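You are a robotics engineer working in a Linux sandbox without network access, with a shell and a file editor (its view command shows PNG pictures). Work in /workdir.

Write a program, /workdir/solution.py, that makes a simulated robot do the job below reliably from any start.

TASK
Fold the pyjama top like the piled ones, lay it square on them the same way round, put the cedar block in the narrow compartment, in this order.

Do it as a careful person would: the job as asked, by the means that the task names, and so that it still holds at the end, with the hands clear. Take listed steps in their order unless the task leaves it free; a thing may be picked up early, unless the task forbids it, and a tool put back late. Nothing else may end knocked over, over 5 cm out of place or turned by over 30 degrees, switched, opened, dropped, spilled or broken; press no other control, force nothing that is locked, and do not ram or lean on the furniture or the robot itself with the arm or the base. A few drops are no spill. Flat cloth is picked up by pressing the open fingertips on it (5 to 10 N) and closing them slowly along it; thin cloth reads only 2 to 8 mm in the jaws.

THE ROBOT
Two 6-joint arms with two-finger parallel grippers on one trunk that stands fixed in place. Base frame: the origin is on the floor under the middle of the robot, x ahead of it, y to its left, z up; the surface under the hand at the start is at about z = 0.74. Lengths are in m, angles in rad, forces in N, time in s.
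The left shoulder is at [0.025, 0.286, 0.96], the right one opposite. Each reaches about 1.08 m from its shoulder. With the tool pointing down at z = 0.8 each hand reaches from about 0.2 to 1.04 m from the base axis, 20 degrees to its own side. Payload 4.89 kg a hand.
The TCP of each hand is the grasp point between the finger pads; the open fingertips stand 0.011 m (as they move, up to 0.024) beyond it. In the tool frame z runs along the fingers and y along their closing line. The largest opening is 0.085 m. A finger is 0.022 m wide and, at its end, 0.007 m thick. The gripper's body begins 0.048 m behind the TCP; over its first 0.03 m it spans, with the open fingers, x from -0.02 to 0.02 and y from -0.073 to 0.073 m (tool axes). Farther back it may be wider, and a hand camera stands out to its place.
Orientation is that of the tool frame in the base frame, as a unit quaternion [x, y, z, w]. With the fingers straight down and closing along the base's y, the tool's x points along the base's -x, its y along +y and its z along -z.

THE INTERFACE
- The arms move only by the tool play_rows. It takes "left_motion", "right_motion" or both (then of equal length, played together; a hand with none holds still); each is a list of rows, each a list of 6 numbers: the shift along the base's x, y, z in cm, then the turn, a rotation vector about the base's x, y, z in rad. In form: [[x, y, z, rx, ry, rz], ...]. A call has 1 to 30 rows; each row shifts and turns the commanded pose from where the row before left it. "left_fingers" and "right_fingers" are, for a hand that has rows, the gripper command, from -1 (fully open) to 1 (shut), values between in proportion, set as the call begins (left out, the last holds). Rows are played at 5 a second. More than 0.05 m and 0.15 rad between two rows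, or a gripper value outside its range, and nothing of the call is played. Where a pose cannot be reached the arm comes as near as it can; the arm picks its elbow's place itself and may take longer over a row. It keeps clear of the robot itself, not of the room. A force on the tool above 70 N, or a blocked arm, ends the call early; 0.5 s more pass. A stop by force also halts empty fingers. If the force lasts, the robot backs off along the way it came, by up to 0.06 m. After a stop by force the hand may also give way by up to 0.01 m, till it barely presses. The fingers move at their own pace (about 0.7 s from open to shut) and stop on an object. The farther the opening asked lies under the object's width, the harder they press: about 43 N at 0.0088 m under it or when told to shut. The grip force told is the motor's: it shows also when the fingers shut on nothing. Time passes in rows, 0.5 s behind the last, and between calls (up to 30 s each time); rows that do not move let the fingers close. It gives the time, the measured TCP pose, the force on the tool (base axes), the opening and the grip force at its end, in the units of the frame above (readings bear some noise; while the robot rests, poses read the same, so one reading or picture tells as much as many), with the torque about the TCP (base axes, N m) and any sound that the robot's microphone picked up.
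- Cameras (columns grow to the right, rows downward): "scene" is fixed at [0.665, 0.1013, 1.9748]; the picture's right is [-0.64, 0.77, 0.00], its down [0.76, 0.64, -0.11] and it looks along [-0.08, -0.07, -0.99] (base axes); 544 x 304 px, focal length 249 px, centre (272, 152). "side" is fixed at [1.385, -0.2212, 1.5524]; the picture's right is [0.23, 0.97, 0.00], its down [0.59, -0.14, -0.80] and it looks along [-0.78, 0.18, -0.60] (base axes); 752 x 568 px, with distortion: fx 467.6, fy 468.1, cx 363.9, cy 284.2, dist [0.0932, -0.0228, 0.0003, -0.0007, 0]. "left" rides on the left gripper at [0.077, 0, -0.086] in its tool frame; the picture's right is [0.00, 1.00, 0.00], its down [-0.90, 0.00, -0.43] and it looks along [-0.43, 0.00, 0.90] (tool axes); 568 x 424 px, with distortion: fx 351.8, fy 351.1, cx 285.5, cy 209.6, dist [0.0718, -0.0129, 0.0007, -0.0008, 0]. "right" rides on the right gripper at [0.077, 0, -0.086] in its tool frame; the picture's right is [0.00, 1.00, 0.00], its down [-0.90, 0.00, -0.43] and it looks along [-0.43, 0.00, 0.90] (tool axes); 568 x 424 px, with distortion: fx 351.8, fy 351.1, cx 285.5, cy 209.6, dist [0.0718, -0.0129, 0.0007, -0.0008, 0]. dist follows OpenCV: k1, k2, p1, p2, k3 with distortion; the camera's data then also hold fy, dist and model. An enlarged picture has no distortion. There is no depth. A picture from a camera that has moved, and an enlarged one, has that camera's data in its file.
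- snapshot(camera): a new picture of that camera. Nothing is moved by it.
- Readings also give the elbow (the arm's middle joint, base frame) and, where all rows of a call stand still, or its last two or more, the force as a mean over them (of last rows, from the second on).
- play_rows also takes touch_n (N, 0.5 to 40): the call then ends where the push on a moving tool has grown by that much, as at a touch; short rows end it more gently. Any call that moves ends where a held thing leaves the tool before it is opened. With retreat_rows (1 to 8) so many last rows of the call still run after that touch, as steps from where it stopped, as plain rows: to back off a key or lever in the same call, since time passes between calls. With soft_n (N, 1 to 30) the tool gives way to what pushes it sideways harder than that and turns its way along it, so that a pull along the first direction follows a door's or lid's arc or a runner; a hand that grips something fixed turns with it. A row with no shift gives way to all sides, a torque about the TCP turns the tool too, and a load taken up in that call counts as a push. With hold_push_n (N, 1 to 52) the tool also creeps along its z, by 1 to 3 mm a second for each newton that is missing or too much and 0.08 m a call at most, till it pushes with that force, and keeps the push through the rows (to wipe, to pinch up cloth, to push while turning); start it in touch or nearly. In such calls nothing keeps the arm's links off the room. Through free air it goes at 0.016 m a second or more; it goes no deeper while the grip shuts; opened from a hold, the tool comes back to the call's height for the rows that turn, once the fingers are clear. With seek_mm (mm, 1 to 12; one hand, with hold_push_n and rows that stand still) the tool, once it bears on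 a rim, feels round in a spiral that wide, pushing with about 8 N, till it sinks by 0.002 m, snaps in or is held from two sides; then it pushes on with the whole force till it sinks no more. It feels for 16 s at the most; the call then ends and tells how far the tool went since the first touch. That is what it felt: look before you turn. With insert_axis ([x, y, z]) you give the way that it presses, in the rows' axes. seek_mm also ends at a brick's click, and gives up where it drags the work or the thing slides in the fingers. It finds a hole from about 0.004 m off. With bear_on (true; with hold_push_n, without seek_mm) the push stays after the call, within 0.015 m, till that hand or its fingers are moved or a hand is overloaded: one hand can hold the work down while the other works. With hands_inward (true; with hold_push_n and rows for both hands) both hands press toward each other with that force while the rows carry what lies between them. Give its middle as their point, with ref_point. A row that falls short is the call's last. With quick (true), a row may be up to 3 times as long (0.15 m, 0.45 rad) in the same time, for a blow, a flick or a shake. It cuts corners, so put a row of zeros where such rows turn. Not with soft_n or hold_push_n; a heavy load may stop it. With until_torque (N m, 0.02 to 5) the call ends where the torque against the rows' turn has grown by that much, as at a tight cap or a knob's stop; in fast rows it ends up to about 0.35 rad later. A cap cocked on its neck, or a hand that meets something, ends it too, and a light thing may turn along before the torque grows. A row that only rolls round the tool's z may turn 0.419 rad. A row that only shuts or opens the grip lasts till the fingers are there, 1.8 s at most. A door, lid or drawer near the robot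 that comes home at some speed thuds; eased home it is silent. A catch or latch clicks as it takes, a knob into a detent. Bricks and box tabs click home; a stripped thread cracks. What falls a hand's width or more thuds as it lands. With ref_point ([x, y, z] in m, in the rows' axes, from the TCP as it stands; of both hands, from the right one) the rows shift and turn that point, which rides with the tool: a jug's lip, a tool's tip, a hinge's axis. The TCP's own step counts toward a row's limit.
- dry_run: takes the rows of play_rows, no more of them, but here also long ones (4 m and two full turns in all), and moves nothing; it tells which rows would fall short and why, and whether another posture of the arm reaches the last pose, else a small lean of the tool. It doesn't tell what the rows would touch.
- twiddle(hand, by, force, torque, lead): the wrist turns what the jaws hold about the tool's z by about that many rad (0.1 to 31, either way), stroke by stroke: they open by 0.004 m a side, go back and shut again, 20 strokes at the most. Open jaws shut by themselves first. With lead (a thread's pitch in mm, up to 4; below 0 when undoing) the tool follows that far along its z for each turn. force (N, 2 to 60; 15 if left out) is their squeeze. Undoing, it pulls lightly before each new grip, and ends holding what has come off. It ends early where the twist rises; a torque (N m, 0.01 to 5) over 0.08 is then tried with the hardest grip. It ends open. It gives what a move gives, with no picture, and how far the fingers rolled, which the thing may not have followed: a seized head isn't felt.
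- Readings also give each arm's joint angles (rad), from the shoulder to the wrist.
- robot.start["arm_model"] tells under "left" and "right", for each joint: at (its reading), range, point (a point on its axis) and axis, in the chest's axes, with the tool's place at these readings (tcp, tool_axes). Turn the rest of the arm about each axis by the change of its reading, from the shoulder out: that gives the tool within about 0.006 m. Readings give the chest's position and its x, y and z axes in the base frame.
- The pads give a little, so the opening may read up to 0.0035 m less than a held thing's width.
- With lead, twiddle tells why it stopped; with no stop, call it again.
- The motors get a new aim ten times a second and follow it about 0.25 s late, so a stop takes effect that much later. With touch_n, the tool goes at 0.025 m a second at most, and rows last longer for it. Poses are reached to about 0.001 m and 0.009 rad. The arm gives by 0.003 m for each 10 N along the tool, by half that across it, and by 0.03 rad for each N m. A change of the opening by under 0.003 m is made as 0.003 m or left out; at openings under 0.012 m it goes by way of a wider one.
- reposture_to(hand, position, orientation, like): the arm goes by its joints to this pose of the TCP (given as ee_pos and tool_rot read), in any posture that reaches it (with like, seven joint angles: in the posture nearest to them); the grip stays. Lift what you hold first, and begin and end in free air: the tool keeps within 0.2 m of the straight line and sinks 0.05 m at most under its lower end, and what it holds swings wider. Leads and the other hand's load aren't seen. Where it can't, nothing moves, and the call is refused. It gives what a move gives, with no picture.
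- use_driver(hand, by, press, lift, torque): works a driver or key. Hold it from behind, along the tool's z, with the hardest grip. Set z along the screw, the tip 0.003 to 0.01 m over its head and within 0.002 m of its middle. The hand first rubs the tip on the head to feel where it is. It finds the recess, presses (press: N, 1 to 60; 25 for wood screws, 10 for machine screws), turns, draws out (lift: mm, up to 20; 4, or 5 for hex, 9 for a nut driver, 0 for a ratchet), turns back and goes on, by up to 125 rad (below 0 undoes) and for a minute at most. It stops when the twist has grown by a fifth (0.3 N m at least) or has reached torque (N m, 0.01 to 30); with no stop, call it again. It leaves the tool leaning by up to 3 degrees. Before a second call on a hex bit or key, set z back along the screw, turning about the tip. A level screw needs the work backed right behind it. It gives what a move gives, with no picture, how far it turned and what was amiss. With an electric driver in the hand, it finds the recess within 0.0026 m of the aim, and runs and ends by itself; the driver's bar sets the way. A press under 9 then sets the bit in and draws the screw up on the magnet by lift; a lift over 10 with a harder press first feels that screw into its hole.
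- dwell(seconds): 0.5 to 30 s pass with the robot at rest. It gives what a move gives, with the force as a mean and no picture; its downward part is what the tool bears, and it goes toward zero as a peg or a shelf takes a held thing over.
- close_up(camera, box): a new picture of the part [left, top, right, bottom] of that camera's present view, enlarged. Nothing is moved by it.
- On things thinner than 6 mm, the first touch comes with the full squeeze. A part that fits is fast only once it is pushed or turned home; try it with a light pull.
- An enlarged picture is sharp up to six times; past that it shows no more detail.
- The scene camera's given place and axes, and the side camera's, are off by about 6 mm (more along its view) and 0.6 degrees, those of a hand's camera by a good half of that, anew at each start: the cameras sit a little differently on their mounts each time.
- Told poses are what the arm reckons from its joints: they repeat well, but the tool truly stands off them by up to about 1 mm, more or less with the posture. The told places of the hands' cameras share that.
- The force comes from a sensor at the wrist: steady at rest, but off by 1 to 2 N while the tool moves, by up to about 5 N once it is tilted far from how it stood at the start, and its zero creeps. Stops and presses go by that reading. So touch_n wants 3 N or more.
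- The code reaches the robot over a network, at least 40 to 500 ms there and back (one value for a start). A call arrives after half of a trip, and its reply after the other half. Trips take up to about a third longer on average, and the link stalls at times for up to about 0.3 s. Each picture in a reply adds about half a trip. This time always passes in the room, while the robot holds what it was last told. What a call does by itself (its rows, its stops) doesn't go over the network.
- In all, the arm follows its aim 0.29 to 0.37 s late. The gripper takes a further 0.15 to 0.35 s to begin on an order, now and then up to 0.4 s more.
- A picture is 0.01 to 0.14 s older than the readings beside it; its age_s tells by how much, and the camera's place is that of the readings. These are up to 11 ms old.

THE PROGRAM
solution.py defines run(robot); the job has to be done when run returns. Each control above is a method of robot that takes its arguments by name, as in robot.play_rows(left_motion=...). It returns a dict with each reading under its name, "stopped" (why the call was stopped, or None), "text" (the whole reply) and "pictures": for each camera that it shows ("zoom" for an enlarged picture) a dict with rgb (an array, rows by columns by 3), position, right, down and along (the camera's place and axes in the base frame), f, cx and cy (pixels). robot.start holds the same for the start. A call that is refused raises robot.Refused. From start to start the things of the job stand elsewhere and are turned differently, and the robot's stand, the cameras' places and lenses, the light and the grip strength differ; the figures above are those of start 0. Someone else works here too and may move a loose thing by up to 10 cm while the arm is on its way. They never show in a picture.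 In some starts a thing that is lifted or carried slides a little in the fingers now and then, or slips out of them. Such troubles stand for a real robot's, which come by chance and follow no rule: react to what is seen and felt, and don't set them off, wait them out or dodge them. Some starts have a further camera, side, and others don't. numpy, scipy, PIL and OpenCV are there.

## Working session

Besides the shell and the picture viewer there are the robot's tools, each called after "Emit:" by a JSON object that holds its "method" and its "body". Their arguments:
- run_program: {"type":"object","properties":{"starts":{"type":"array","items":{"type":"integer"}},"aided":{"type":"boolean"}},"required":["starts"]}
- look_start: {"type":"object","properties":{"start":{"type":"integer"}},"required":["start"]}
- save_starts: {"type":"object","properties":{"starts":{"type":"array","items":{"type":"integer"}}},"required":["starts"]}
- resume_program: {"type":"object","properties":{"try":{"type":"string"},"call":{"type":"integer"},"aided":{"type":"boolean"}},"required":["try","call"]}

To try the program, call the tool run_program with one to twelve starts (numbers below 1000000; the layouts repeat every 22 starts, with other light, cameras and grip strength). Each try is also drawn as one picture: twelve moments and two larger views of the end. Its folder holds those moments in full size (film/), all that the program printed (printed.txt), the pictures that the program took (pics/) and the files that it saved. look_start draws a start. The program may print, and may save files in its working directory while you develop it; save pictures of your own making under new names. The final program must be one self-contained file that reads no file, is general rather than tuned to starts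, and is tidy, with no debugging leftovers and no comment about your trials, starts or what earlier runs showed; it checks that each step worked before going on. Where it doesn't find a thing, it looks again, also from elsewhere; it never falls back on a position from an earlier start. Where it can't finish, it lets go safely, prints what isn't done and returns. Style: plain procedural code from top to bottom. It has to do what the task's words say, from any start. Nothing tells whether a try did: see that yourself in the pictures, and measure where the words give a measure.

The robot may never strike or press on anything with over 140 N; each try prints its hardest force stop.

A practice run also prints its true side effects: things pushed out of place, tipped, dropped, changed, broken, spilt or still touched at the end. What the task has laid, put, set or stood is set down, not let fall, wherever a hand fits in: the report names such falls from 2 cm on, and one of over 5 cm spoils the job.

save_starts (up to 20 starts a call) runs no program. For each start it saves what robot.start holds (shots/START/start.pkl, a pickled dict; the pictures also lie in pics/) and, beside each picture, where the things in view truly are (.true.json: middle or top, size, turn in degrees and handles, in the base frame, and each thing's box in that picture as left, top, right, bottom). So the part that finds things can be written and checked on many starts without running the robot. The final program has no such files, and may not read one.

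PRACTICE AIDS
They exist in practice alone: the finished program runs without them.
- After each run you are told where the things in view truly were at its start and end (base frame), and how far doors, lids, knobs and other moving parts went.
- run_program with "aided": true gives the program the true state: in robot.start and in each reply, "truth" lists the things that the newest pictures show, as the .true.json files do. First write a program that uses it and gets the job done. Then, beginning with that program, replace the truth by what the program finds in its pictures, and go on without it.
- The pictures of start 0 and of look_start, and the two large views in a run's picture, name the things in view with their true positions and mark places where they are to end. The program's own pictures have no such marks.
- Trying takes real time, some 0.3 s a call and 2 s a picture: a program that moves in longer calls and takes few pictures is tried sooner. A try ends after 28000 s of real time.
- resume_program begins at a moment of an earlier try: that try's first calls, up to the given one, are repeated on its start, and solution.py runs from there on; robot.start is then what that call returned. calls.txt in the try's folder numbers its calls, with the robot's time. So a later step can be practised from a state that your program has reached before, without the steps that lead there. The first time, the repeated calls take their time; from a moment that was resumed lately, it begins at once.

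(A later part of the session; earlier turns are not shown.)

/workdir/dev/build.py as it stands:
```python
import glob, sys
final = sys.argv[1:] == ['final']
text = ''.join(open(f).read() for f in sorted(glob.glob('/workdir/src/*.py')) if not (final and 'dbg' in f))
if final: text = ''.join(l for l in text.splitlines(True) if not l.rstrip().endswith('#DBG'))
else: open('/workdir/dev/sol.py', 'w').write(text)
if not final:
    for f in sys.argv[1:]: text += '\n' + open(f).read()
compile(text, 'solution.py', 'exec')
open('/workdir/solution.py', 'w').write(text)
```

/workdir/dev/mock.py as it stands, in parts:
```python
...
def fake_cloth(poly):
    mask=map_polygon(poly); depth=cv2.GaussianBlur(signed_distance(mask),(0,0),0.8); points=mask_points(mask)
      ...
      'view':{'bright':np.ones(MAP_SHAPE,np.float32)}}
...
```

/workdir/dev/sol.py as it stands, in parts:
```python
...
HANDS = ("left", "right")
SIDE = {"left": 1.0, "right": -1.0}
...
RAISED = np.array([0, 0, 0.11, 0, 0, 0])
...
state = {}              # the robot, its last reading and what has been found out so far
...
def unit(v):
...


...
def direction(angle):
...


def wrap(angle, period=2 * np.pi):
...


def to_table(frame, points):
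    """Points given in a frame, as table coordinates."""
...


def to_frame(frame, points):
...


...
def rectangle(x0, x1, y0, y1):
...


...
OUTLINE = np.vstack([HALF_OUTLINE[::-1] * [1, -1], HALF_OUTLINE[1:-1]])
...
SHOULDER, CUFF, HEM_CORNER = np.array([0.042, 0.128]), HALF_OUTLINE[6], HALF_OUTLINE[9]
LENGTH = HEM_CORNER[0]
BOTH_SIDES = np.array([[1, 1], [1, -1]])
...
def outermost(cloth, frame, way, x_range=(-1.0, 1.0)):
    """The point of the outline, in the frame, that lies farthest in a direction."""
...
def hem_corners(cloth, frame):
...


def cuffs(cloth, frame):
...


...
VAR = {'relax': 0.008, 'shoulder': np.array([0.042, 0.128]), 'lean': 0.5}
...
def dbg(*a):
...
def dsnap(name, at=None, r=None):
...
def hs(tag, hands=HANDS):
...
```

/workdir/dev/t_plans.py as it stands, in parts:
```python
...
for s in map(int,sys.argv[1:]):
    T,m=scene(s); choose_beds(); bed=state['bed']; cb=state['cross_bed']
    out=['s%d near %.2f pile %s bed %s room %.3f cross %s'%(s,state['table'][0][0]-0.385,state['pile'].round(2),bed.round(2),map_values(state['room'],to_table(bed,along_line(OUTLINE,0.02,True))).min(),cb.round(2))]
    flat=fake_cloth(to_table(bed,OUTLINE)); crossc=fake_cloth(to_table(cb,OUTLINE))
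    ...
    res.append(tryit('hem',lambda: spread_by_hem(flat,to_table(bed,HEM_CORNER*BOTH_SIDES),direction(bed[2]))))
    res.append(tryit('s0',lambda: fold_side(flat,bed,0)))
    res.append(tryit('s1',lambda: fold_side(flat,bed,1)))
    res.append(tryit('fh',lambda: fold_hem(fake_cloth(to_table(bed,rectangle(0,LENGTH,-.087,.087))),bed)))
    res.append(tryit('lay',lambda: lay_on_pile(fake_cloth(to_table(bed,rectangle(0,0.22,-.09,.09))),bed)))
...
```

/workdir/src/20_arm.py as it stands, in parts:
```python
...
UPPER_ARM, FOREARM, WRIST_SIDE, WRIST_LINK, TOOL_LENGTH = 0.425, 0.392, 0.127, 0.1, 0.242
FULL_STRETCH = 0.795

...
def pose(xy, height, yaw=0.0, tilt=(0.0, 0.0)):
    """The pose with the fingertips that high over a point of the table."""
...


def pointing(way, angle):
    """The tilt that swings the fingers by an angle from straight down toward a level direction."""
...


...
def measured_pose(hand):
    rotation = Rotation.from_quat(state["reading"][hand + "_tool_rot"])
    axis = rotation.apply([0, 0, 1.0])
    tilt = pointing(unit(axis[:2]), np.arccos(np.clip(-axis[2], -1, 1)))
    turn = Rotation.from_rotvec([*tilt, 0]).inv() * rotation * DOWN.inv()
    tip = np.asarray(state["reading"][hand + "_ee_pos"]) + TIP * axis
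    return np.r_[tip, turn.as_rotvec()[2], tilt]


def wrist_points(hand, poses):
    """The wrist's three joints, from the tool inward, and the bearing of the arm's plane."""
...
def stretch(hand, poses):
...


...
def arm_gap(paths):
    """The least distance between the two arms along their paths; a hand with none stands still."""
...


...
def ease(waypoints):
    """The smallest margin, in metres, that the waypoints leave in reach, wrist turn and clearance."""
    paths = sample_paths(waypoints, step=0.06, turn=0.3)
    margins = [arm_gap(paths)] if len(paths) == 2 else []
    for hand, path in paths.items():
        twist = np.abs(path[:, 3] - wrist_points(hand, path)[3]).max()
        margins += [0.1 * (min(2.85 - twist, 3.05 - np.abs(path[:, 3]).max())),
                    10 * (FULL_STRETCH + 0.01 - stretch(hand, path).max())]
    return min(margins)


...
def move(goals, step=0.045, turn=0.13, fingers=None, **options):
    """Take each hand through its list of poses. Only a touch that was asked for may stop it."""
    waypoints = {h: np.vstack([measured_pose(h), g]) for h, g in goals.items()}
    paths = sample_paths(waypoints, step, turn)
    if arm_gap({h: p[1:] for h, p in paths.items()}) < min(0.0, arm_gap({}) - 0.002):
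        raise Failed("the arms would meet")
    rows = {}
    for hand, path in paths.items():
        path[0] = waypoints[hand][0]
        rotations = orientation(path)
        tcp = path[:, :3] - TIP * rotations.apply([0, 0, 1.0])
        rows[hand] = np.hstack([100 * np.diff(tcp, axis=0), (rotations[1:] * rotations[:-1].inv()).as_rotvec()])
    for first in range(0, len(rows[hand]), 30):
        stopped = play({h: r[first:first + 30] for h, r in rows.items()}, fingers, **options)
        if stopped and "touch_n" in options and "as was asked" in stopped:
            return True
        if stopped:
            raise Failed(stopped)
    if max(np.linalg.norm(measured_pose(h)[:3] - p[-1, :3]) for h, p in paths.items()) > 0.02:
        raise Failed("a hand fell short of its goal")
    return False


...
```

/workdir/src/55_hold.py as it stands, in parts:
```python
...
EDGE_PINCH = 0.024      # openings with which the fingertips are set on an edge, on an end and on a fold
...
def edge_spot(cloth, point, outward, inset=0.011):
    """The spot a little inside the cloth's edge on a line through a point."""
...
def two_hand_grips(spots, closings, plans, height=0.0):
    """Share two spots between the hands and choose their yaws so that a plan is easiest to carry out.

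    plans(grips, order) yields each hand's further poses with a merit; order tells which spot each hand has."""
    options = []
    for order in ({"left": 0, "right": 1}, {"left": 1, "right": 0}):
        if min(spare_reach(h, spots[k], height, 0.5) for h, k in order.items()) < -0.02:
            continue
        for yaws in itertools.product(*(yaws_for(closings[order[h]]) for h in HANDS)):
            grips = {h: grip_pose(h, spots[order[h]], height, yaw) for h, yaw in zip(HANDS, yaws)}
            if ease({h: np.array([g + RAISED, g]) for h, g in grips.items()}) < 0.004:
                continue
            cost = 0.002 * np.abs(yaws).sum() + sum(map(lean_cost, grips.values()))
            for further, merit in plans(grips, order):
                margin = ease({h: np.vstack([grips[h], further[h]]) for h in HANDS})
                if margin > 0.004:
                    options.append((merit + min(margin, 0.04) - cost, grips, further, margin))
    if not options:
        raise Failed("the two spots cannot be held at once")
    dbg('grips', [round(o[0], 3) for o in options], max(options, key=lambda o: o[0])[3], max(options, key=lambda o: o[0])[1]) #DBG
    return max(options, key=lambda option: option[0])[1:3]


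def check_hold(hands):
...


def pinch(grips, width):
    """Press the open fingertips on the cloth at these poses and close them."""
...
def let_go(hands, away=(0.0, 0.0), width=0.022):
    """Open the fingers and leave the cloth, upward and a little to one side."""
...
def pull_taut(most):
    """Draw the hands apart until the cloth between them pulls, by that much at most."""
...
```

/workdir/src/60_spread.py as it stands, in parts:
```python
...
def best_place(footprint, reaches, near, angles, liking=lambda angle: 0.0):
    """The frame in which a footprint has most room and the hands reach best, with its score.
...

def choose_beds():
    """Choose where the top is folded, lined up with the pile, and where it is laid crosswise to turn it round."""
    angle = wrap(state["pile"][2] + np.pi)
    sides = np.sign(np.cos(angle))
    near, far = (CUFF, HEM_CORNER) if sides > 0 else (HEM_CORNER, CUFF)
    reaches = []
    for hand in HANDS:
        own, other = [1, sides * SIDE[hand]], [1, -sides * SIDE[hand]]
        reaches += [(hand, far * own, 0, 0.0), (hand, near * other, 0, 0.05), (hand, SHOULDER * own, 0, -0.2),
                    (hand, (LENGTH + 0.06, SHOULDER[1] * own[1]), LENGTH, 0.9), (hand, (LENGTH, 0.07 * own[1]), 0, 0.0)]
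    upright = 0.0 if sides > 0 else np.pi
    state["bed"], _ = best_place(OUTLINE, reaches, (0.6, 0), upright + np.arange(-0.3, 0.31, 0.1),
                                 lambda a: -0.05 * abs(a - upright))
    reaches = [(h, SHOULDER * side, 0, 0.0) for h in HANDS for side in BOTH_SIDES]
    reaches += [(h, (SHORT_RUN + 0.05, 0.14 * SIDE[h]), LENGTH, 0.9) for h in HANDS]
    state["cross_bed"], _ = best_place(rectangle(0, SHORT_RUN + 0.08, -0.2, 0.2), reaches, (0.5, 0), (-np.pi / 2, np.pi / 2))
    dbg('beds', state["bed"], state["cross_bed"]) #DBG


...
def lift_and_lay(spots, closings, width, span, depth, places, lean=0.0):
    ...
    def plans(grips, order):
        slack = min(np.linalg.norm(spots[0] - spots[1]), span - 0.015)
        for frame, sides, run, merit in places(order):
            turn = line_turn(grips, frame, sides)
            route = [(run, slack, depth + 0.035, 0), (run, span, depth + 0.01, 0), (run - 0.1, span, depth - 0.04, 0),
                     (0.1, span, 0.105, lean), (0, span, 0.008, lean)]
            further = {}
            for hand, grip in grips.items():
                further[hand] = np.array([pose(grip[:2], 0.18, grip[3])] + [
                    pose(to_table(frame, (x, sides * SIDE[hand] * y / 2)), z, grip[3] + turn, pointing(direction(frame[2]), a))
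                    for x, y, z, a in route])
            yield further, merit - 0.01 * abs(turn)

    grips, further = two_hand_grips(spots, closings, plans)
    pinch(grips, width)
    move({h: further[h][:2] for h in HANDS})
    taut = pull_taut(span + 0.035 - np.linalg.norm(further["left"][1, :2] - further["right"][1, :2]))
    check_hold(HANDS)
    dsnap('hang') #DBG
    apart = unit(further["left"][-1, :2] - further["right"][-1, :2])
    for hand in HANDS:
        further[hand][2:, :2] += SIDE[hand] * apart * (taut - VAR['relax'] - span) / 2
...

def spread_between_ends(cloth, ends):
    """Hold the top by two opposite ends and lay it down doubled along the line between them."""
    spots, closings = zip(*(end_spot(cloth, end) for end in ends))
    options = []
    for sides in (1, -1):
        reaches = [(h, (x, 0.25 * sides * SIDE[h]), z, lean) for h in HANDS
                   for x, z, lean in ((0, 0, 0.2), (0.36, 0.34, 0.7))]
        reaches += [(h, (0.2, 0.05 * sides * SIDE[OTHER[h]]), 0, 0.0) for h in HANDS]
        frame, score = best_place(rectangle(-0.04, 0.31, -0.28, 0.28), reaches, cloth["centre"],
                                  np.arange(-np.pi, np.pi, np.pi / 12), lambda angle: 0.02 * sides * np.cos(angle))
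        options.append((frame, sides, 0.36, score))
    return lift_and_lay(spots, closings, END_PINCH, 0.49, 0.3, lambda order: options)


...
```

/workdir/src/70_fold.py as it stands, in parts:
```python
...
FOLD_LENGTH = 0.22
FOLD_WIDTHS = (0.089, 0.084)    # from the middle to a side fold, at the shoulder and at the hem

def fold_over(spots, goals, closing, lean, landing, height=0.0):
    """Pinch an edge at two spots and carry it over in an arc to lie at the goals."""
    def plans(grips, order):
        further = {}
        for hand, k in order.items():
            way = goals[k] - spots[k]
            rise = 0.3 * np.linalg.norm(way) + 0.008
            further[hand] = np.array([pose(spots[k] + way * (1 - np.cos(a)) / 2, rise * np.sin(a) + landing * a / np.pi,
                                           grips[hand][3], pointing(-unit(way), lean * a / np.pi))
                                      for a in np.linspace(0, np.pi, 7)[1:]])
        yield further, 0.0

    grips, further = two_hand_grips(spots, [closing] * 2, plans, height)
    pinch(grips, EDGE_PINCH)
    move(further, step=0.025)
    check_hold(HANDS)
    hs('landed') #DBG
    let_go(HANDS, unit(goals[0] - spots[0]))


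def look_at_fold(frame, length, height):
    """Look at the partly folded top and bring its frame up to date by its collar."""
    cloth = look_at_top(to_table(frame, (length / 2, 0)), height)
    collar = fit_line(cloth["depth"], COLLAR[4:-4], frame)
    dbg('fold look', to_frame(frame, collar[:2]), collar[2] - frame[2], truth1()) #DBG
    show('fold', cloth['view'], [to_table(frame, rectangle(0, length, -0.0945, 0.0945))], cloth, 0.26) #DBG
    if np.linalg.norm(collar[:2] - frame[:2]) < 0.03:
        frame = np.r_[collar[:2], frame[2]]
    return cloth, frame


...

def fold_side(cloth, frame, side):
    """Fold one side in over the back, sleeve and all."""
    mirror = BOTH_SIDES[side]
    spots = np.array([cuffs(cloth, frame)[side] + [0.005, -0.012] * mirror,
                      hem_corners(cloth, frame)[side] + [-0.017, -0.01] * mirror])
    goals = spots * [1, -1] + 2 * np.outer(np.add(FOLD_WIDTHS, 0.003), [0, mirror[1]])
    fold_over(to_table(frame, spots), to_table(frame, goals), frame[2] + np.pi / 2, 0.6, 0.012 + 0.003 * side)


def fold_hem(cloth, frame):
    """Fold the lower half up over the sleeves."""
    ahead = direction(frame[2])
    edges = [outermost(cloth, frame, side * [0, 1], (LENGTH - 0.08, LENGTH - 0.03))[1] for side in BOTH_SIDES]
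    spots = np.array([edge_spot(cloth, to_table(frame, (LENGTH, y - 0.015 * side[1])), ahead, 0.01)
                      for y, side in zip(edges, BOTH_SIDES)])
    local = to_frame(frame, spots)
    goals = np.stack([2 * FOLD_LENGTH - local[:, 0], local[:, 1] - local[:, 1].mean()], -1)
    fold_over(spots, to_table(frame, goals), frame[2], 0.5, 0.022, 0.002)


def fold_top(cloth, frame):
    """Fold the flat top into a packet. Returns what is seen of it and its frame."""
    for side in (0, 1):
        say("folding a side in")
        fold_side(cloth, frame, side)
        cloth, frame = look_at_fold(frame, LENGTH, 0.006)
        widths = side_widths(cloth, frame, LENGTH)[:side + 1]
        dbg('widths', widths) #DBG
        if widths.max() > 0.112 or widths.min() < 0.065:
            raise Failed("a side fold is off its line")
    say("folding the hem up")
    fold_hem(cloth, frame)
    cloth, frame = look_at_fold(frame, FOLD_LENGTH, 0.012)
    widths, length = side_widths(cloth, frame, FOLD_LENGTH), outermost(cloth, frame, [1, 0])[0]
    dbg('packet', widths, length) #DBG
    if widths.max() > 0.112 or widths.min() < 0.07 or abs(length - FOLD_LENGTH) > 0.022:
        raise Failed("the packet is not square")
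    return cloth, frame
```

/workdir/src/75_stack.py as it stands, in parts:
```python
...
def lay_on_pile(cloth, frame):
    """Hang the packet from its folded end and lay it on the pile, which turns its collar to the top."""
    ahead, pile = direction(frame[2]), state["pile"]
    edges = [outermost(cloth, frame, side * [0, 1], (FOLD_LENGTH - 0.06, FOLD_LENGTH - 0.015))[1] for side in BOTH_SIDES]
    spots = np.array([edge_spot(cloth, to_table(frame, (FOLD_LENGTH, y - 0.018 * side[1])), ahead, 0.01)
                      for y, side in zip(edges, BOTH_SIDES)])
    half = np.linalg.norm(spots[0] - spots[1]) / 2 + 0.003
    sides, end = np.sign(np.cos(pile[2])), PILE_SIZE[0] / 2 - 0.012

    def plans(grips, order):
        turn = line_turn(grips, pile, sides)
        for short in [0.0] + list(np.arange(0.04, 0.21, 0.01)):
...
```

```bash
cd /workdir; python3 - <<'E'
s=open('src/20_arm.py').read()
s=s.replace('''    return np.r_[tip, turn.as_rotvec()[2], tilt]
''','''    found = np.r_[tip, turn.as_rotvec()[2], tilt]
    bearing = wrist_points(hand, found[None])[3][0]
    found[3] = bearing + wrap(found[3] - bearing)
    return found
''')
s=s.replace('''        margins += [0.1 * (min(2.85 - twist, 3.05 - np.abs(path[:, 3]).max())),
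                    10 * (FULL_STRETCH + 0.01 - stretch(hand, path).max())]''','''        margins += [0.2 * (WRIST_TURN - twist), 10 * (FULL_STRETCH + 0.01 - stretch(hand, path).max())]''')
s=s.replace("FULL_STRETCH = 0.795","FULL_STRETCH, WRIST_TURN = 0.795, 2.92")
open('src/20_arm.py','w').write(s)

s=open('src/55_hold.py').read()
s=s.replace('''    return max(options, key=lambda option: option[0])[1:3]
''','''    return max(options, key=lambda option: option[0])[:3]
''')
s=s.replace("plans(grips, order) yields each hand's further poses with a merit; order tells which spot each hand has.\"\"\"","plans(grips, order) yields each hand's further poses with a merit; order tells which spot each hand has.\n    Returns the best plan's score, its grips and its further poses.\"\"\"")
s+='''

def halfway(first, second):
    """The hands' poses half way between two pairs of poses, with the line between them kept at its length."""
    middle = {h: (first[h] + second[h]) / 2 for h in HANDS}
    line = middle["left"][:2] - middle["right"][:2]
    span = np.mean([np.linalg.norm(pair["left"][:2] - pair["right"][:2]) for pair in (first, second)])
    return {h: middle[h] + np.r_[SIDE[h] * (span * unit(line) - line) / 2, 0, 0, 0, 0] for h in HANDS}
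'''
open('src/55_hold.py','w').write(s)

s=open('src/60_spread.py').read()
old=s[s.index("            further = {}\n            for hand, grip in grips.items():"):s.index("def spread_between_ends")]
new='''            lifted = {h: pose(g[:2], 0.18, g[3]) for h, g in grips.items()}
            laying = [{h: pose(to_table(frame, (x, sides * SIDE[h] * y / 2)), z, g[3] + turn, pointing(direction(frame[2]), a))
                       for h, g in grips.items()} for x, y, z, a in route]
            pairs = [lifted, halfway(lifted, laying[0])] + laying
            yield {h: np.array([pair[h] for pair in pairs]) for h in HANDS}, merit - 0.01 * abs(turn)

    _, grips, further = two_hand_grips(spots, closings, plans)
    pinch(grips, width)
    move({h: further[h][:3] for h in HANDS})
    taut = pull_taut(span + 0.035 - np.linalg.norm(further["left"][2, :2] - further["right"][2, :2]))
    check_hold(HANDS)
    dsnap('hang') #DBG
    apart = unit(further["left"][-1, :2] - further["right"][-1, :2])
    for hand in HANDS:
        further[hand][3:, :2] += SIDE[hand] * apart * (taut - VAR['relax'] - span) / 2
    move({h: further[h][3:] for h in HANDS}, step=0.035)
    if width < 0.03: dsnap('laid', r=110) #DBG
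    let_go(HANDS, unit(further["left"][-1, :2] - further["left"][-2, :2]))
    return np.mean([further[h][[4, -1], :2] for h in HANDS], axis=(0, 1))


'''
s=s.replace(old,new)
old=s[s.index("def choose_beds"):s.index("    reaches = [(h, SHOULDER * side, 0, 0.0) for h in HANDS for side in BOTH_SIDES]")]
new='''def folding_ease(bed):
    """The score of the hardest of the three folds for a top that lies on this bed."""
    try:
        sides = [plan_side_fold(bed, CUFF * mirror, HEM_CORNER * mirror)[0] for mirror in BOTH_SIDES]
        return min(*sides, plan_hem_fold(bed, [LENGTH - 0.01, 0.07] * BOTH_SIDES)[0])
    except Failed:
        return -1.0


def choose_beds():
    """Choose where the top is folded, its collar away from the pile's, and where it is laid to turn it round."""
    sides = -np.sign(np.cos(state["pile"][2]))
    reaches = []
    for hand in HANDS:
        own = [1, sides * SIDE[hand]]
        reaches += [(hand, HEM_CORNER * own, 0, 0.0), (hand, CUFF * own, 0, 0.0), (hand, SHOULDER * own, 0, -0.2),
                    (hand, (LENGTH + 0.06, SHOULDER[1] * own[1]), LENGTH, 0.9)]
    options = []
    for turn, y in itertools.product((0, 0.15, -0.15, 0.3, -0.3, 0.45, -0.45, 0.6, -0.6), (0, 0.15, -0.15)):
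        angle = (1 - sides) * np.pi / 2 + turn
        bed, score = best_place(OUTLINE, reaches, (0.55, y) - direction(angle) * LENGTH / 2, [angle])
        if score > max([option[0] for option in options], default=-9) - 0.04:
            options.append((score + folding_ease(bed) - 0.01 * abs(turn), bed))
        if options[-1][0] > 0.125:
            break
    dbg('bed options', len(options), max(o[0] for o in options)) #DBG
    state["bed"] = max(options, key=lambda option: option[0])[1]
'''
s=s.replace(old,new)
open('src/60_spread.py','w').write(s)

s=open('src/70_fold.py').read()
old=s[s.index("def fold_over"):s.index("def look_at_fold")]
new='''def plan_fold(spots, goals, closing, lean, landing, height=0.0):
    """Plan how an edge, pinched at two spots, is carried over in an arc to lie at the goals."""
    def plans(grips, order):
        further = {}
        for hand, k in order.items():
            way = goals[k] - spots[k]
            rise = 0.3 * np.linalg.norm(way) + 0.008
            further[hand] = np.array([pose(spots[k] + way * (1 - np.cos(a)) / 2, rise * np.sin(a) + landing * a / np.pi,
                                           grips[hand][3], pointing(-unit(way), lean * a / np.pi))
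                                      for a in np.linspace(0, np.pi, 7)[1:]])
        yield further, 0.0

    return two_hand_grips(spots, [closing] * 2, plans, height)


def plan_side_fold(frame, cuff, corner):
    """Plan the fold of one side in over the back, by the tip of its sleeve and the corner of the hem."""
    side = np.sign(cuff[1])
    spots = np.array([cuff + [0.005, -0.012 * side], corner + [-0.017, -0.01 * side]])
    goals = spots * [1, -1] + 2 * np.outer(np.add(FOLD_WIDTHS, 0.003), [0, side])
    return plan_fold(to_table(frame, spots), to_table(frame, goals), frame[2] + np.pi / 2, 0.6, 0.012 + 0.003 * (side < 0))


def plan_hem_fold(frame, spots):
    """Plan the fold of the lower half up over the sleeves."""
    goals = np.stack([2 * FOLD_LENGTH - spots[:, 0], spots[:, 1] - spots[:, 1].mean()], -1)
    return plan_fold(to_table(frame, spots), to_table(frame, goals), frame[2], 0.5, 0.022, 0.002)


def fold_over(plan):
    _, grips, further = plan
    pinch(grips, EDGE_PINCH)
    move(further, step=0.025)
    check_hold(HANDS)
    hs('landed') #DBG
    let_go(HANDS, unit(further["left"][-1, :2] - grips["left"][:2]))


def end_spots(cloth, frame, length, inset):
    """Two spots on the end of the folded top that lies away from its collar, each near one side."""
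    edges = [outermost(cloth, frame, side * [0, 1], (length - 0.07, length - 0.02))[1] for side in BOTH_SIDES]
    return np.array([edge_spot(cloth, to_table(frame, (length, y - inset * side[1])), direction(frame[2]), 0.01)
                     for y, side in zip(edges, BOTH_SIDES)])


'''
s=s.replace(old,new)
old=s[s.index("def fold_side("):s.index("def fold_top(")]
s=s.replace(old,'')
s=s.replace("        fold_side(cloth, frame, side)\n","        fold_over(plan_side_fold(frame, cuffs(cloth, frame)[side], hem_corners(cloth, frame)[side]))\n")
s=s.replace("    fold_hem(cloth, frame)\n","    fold_over(plan_hem_fold(frame, to_frame(frame, end_spots(cloth, frame, LENGTH, 0.015))))\n")
open('src/70_fold.py','w').write(s)
s=open('src/75_stack.py').read()
old=s[s.index("    edges = [outermost(cloth, frame, side * [0, 1], (FOLD_LENGTH"):s.index("    half = ")]
s=s.replace(old,"    spots = end_spots(cloth, frame, FOLD_LENGTH, 0.018)\n").replace("    grips, further = two_hand_grips","    _, grips, further = two_hand_grips")
open('src/75_stack.py','w').write(s)
s=open('dev/t_plans.py').read()
s=s.replace("fold_side(flat,bed,0)","fold_over(plan_side_fold(bed,CUFF,HEM_CORNER))").replace("fold_side(flat,bed,1)","fold_over(plan_side_fold(bed,CUFF*[1,-1],HEM_CORNER*[1,-1]))")
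s=s.replace("fold_hem(fake_cloth(to_table(bed,rectangle(0,LENGTH,-.087,.087))),bed)","fold_over(plan_hem_fold(bed,to_frame(bed,end_spots(fake_cloth(to_table(bed,rectangle(0,LENGTH,-.087,.087))),bed,LENGTH,0.015))))")
s=s.replace("choose_beds(); bed","t0=time.time(); choose_beds(); t0=time.time()-t0; bed").replace("out=['s%d near","out=['%.1fs '%t0+'s%d near")
open('dev/t_plans.py','w').write(s)
E
python3 dev/build.py; 
(python3 dev/t_plans.py 0 1 2 3 4 5 6 7 8 9 > /tmp/a.txt 2>&1 &  python3 dev/t_plans.py 10 11 12 13 14 15 16 17 18 19 > /tmp/b.txt 2>&1; wait); cat /tmp/a.txt /tmp/b.txt
```

```text
0.1s s0 near 0.23 pile [0.78 0.33 0.09] bed [ 0.79 -0.1   3.14] room 0.069 cross [ 0.5   0.   -1.57]
     resh 0.18 m0.079 | cross 0.17 m0.043 | crossF 0.17 m0.057 | bedF 0.02 m0.044 | hem 0.03 m0.103 | s0 0.04 m0.069 | s1 0.04 m0.067 | fh 0.03 m0.050 | lay 0.02 m0.050 short 0.05
0.8s s1 near 0.30 pile [ 0.87  0.28 -0.05] bed [ 0.81 -0.12  3.29] room 0.077 cross [ 0.56  0.   -1.57]
     resh 0.18 m0.079 | cross 0.18 m0.040 | crossF 0.17 m0.053 | bedF 0.02 m0.041 | hem 0.03 m0.103 | s0 0.04 m0.055 | s1 0.04 m0.074 | fh 0.03 m0.050 | lay 0.02 m0.050 short 0.09
0.1s s2 near 0.27 pile [0.82 0.34 0.14] bed [ 0.79 -0.1   3.14] room 0.069 cross [ 0.54  0.   -1.57]
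     resh 0.18 m0.079 | cross 0.17 m0.041 | crossF 0.17 m0.055 | bedF 0.02 m0.042 | hem 0.03 m0.103 | s0 0.04 m0.069 | s1 0.04 m0.067 | fh 0.03 m0.050 | lay 0.01 m0.050 short 0.10
0.4s s3 near 0.22 pile [ 0.77  0.29 -0.07] bed [ 0.8  -0.12  3.14] room 0.067 cross [ 0.5   0.   -1.57]
     resh 0.18 m0.079 | cross 0.17 m0.043 | crossF 0.17 m0.057 | bedF 0.02 m0.044 | hem 0.03 m0.101 | s0 0.04 m0.066 | s1 0.04 m0.055 | fh 0.03 m0.050 | lay 0.03 m0.050 short -0.00
0.5s s4 near 0.34 pile [ 0.5  -0.38  3.07] bed [0.4  0.03 0.15] room 0.055 cross [ 0.61 -0.05  1.57]
     resh 0.18 m0.085 | cross 0.18 m0.044 | crossF 0.17 m0.042 | bedF 0.01 m0.032 | hem 0.03 m0.098 | s0 0.03 m0.033 | s1 0.03 m0.032 | fh 0.03 m0.050 | lay 0.03 m0.045 short 0.00
0.1s s5 near 0.30 pile [0.81 0.44 0.07] bed [0.78 0.   3.14] room 0.060 cross [ 0.56  0.   -1.57]
     resh 0.18 m0.079 | cross 0.17 m0.040 | crossF 0.17 m0.053 | bedF 0.02 m0.041 | hem 0.03 m0.101 | s0 0.04 m0.073 | s1 0.04 m0.084 | fh 0.03 m0.050 | lay -0.00 m0.043 short 0.18
0.1s s6 near 0.32 pile [ 0.91  0.37 -0.07] bed [ 0.8  -0.02  3.14] room 0.063 cross [ 0.59  0.03 -1.57]
     resh 0.18 m0.079 | cross 0.17 m0.042 | crossF 0.17 m0.048 | bedF 0.01 m0.036 | hem 0.03 m0.101 | s0 0.04 m0.079 | s1 0.04 m0.085 | fh 0.03 m0.050 | lay -0.01 m0.050 short 0.20
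0.9s s7 near 0.23 pile [0.77 0.28 0.03] bed [ 0.81 -0.12  3.29] room 0.080 cross [ 0.5   0.   -1.57]
     resh 0.18 m0.079 | cross 0.18 m0.043 | crossF 0.17 m0.057 | bedF 0.02 m0.044 | hem 0.03 m0.103 | s0 0.04 m0.055 | s1 0.04 m0.074 | fh 0.03 m0.050 | lay 0.03 m0.050 short -0.00
3.1s s8 near 0.23 pile [ 0.4  -0.29 -3.12] bed [0.33 0.1  0.3 ] room 0.084 cross [0.5  0.   1.57]
     resh 0.18 m0.085 | cross 0.18 m0.058 | crossF 0.17 m0.038 | bedF 0.02 m0.044 | hem 0.04 m0.098 | s0 0.04 m0.052 | s1 0.04 m0.052 | fh 0.03 m0.050 | lay 0.03 m0.050 short 0.04
2.2s s9 near 0.20 pile [ 0.78  0.23 -0.05] bed [ 0.8  -0.12  3.44] room 0.065 cross [ 0.5   0.   -1.57]
     resh 0.18 m0.079 | cross 0.18 m0.043 | crossF 0.17 m0.057 | bedF 0.01 m0.044 | hem 0.04 m0.102 | s0 0.02 m0.025 | s1 0.04 m0.100 | fh 0.03 m0.041 | lay 0.03 m0.047 short 0.00
1.0s s10 near 0.33 pile [0.9  0.29 0.05] bed [ 0.84 -0.07  3.44] room 0.061 cross [ 0.6   0.05 -1.57]
     resh 0.18 m0.079 | cross 0.18 m0.044 | crossF 0.17 m0.034 | bedF 0.01 m0.033 | hem 0.04 m0.103 | s0 0.04 m0.036 | s1 0.04 m0.094 | fh 0.03 m0.047 | lay 0.01 m0.050 short 0.14
0.1s s11 near 0.21 pile [ 0.39 -0.48  3.07] bed [0.34 0.   0.  ] room 0.128 cross [0.5  0.   1.57]
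     resh 0.18 m0.082 | cross 0.17 m0.058 | crossF 0.17 m0.043 | bedF 0.02 m0.044 | hem 0.03 m0.098 | s0 FAIL(the arms would meet) | s1 FAIL(the arms would meet) | fh 0.03 m0.050 | lay -0.01 m0.011 short 0.07
0.1s s12 near 0.22 pile [0.76 0.34 0.  ] bed [ 0.76 -0.07  3.14] room 0.064 cross [ 0.5   0.   -1.57]
     resh 0.18 m0.079 | cross 0.17 m0.043 | crossF 0.17 m0.057 | bedF 0.02 m0.044 | hem 0.03 m0.101 | s0 0.04 m0.074 | s1 0.04 m0.088 | fh 0.03 m0.050 | lay 0.03 m0.050 short 0.04
0.2s s13 near 0.27 pile [ 0.86  0.34 -0.05] bed [ 0.76 -0.07  3.14] room 0.072 cross [ 0.53  0.   -1.57]
     resh 0.18 m0.079 | cross 0.17 m0.041 | crossF 0.17 m0.056 | bedF 0.02 m0.042 | hem 0.03 m0.101 | s0 0.04 m0.074 | s1 0.04 m0.088 | fh 0.03 m0.050 | lay 0.01 m0.048 short 0.13
0.1s s14 near 0.31 pile [0.9  0.38 0.02] bed [ 0.79 -0.05  3.14] room 0.063 cross [ 0.58  0.03 -1.57]
     resh 0.18 m0.079 | cross 0.17 m0.042 | crossF 0.17 m0.049 | bedF 0.01 m0.037 | hem 0.03 m0.101 | s0 0.04 m0.076 | s1 0.04 m0.086 | fh 0.03 m0.050 | lay -0.01 m0.049 short 0.20
1.2s s15 near 0.38 pile [0.94 0.34 0.07] bed [ 0.85 -0.05  3.29] room 0.039 cross [ 0.64  0.08 -1.57]
     resh 0.18 m0.079 | cross 0.18 m0.045 | crossF 0.17 m0.040 | bedF 0.01 m0.029 | hem 0.03 m0.100 | s0 0.04 m0.059 | s1 0.04 m0.061 | fh 0.03 m0.050 | lay -0.01 m0.050 short 0.20
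3.3s s16 near 0.33 pile [ 0.48 -0.34 -3.05] bed [ 0.4  0.1 -0.3] room 0.056 cross [ 0.6  -0.05  1.57]
     resh 0.18 m0.083 | cross 0.17 m0.044 | crossF 0.18 m0.044 | bedF 0.01 m0.033 | hem 0.04 m0.098 | s0 0.01 m0.077 | s1 0.04 m0.070 | fh 0.03 m0.052 | lay 0.03 m0.037 short 0.00
0.1s s17 near 0.26 pile [0.86 0.33 0.  ] bed [ 0.76 -0.07  3.14] room 0.064 cross [ 0.53  0.   -1.57]
     resh 0.18 m0.079 | cross 0.17 m0.041 | crossF 0.17 m0.056 | bedF 0.02 m0.042 | hem 0.03 m0.101 | s0 0.04 m0.074 | s1 0.04 m0.088 | fh 0.03 m0.050 | lay 0.01 m0.050 short 0.12
0.1s s18 near 0.24 pile [ 0.4  -0.48 -3.14] bed [0.34 0.   0.  ] room 0.102 cross [0.5  0.   1.57]
     resh 0.18 m0.082 | cross 0.17 m0.058 | crossF 0.17 m0.043 | bedF 0.02 m0.044 | hem 0.03 m0.098 | s0 FAIL(the arms would meet) | s1 FAIL(the arms would meet) | fh 0.03 m0.050 | lay -0.01 m0.011 short 0.09
2.3s s19 near 0.38 pile [ 0.64 -0.33 -3.04] bed [0.4 0.  0.3] room 0.014 cross [ 0.64 -0.07  1.57]
     resh 0.18 m0.085 | cross 0.18 m0.040 | crossF 0.17 m0.043 | bedF 0.01 m0.029 | hem 0.04 m0.098 | s0 0.04 m0.065 | s1 0.04 m0.067 | fh 0.03 m0.050 | lay 0.03 m0.046 short 0.00
```

```bash
cd /workdir; python3 - <<'E'
s=open('src/55_hold.py').read()
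s=s.replace("margin = ease({h: np.vstack([grips[h], further[h]]) for h in HANDS})","margin = ease({h: np.vstack([grips[h], further[h], further[h][-1] + RAISED]) for h in HANDS})")
open('src/55_hold.py','w').write(s)
s=open('src/20_arm.py').read()
s=s.replace("< min(0.0, arm_gap({}) - 0.002):","< min(-0.012, arm_gap({}) - 0.002):")
open('src/20_arm.py','w').write(s)
E
python3 dev/build.py; python3 dev/t_plans.py 11 18 8 4
```

```text
0.1s s11 near 0.21 pile [ 0.39 -0.48  3.07] bed [0.34 0.   0.  ] room 0.128 cross [0.5  0.   1.57]
     resh 0.18 m0.082 | cross 0.17 m0.058 | crossF 0.17 m0.043 | bedF 0.02 m0.044 | hem 0.03 m0.098 | s0 0.03 m0.028 | s1 0.03 m0.028 | fh 0.03 m0.050 | lay -0.01 m0.011 short 0.07
0.1s s18 near 0.24 pile [ 0.4  -0.48 -3.14] bed [0.34 0.   0.  ] room 0.102 cross [0.5  0.   1.57]
     resh 0.18 m0.082 | cross 0.17 m0.058 | crossF 0.17 m0.043 | bedF 0.02 m0.044 | hem 0.03 m0.098 | s0 0.03 m0.028 | s1 0.03 m0.028 | fh 0.03 m0.050 | lay -0.01 m0.011 short 0.09
3.3s s8 near 0.23 pile [ 0.4  -0.29 -3.12] bed [0.33 0.08 0.3 ] room 0.059 cross [0.5  0.   1.57]
     resh 0.18 m0.085 | cross 0.18 m0.058 | crossF 0.17 m0.039 | bedF 0.02 m0.044 | hem 0.04 m0.098 | s0 0.04 m0.060 | s1 0.03 m0.035 | fh 0.03 m0.050 | lay 0.03 m0.050 short 0.04
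3.9s s4 near 0.34 pile [ 0.5  -0.38  3.07] bed [ 0.41  0.08 -0.3 ] room 0.061 cross [ 0.61 -0.05  1.57]
     resh 0.18 m0.084 | cross 0.17 m0.043 | crossF 0.18 m0.043 | bedF 0.01 m0.032 | hem 0.04 m0.098 | s0 0.02 m0.070 | s1 0.04 m0.069 | fh 0.03 m0.050 | lay 0.03 m0.045 short 0.00
```

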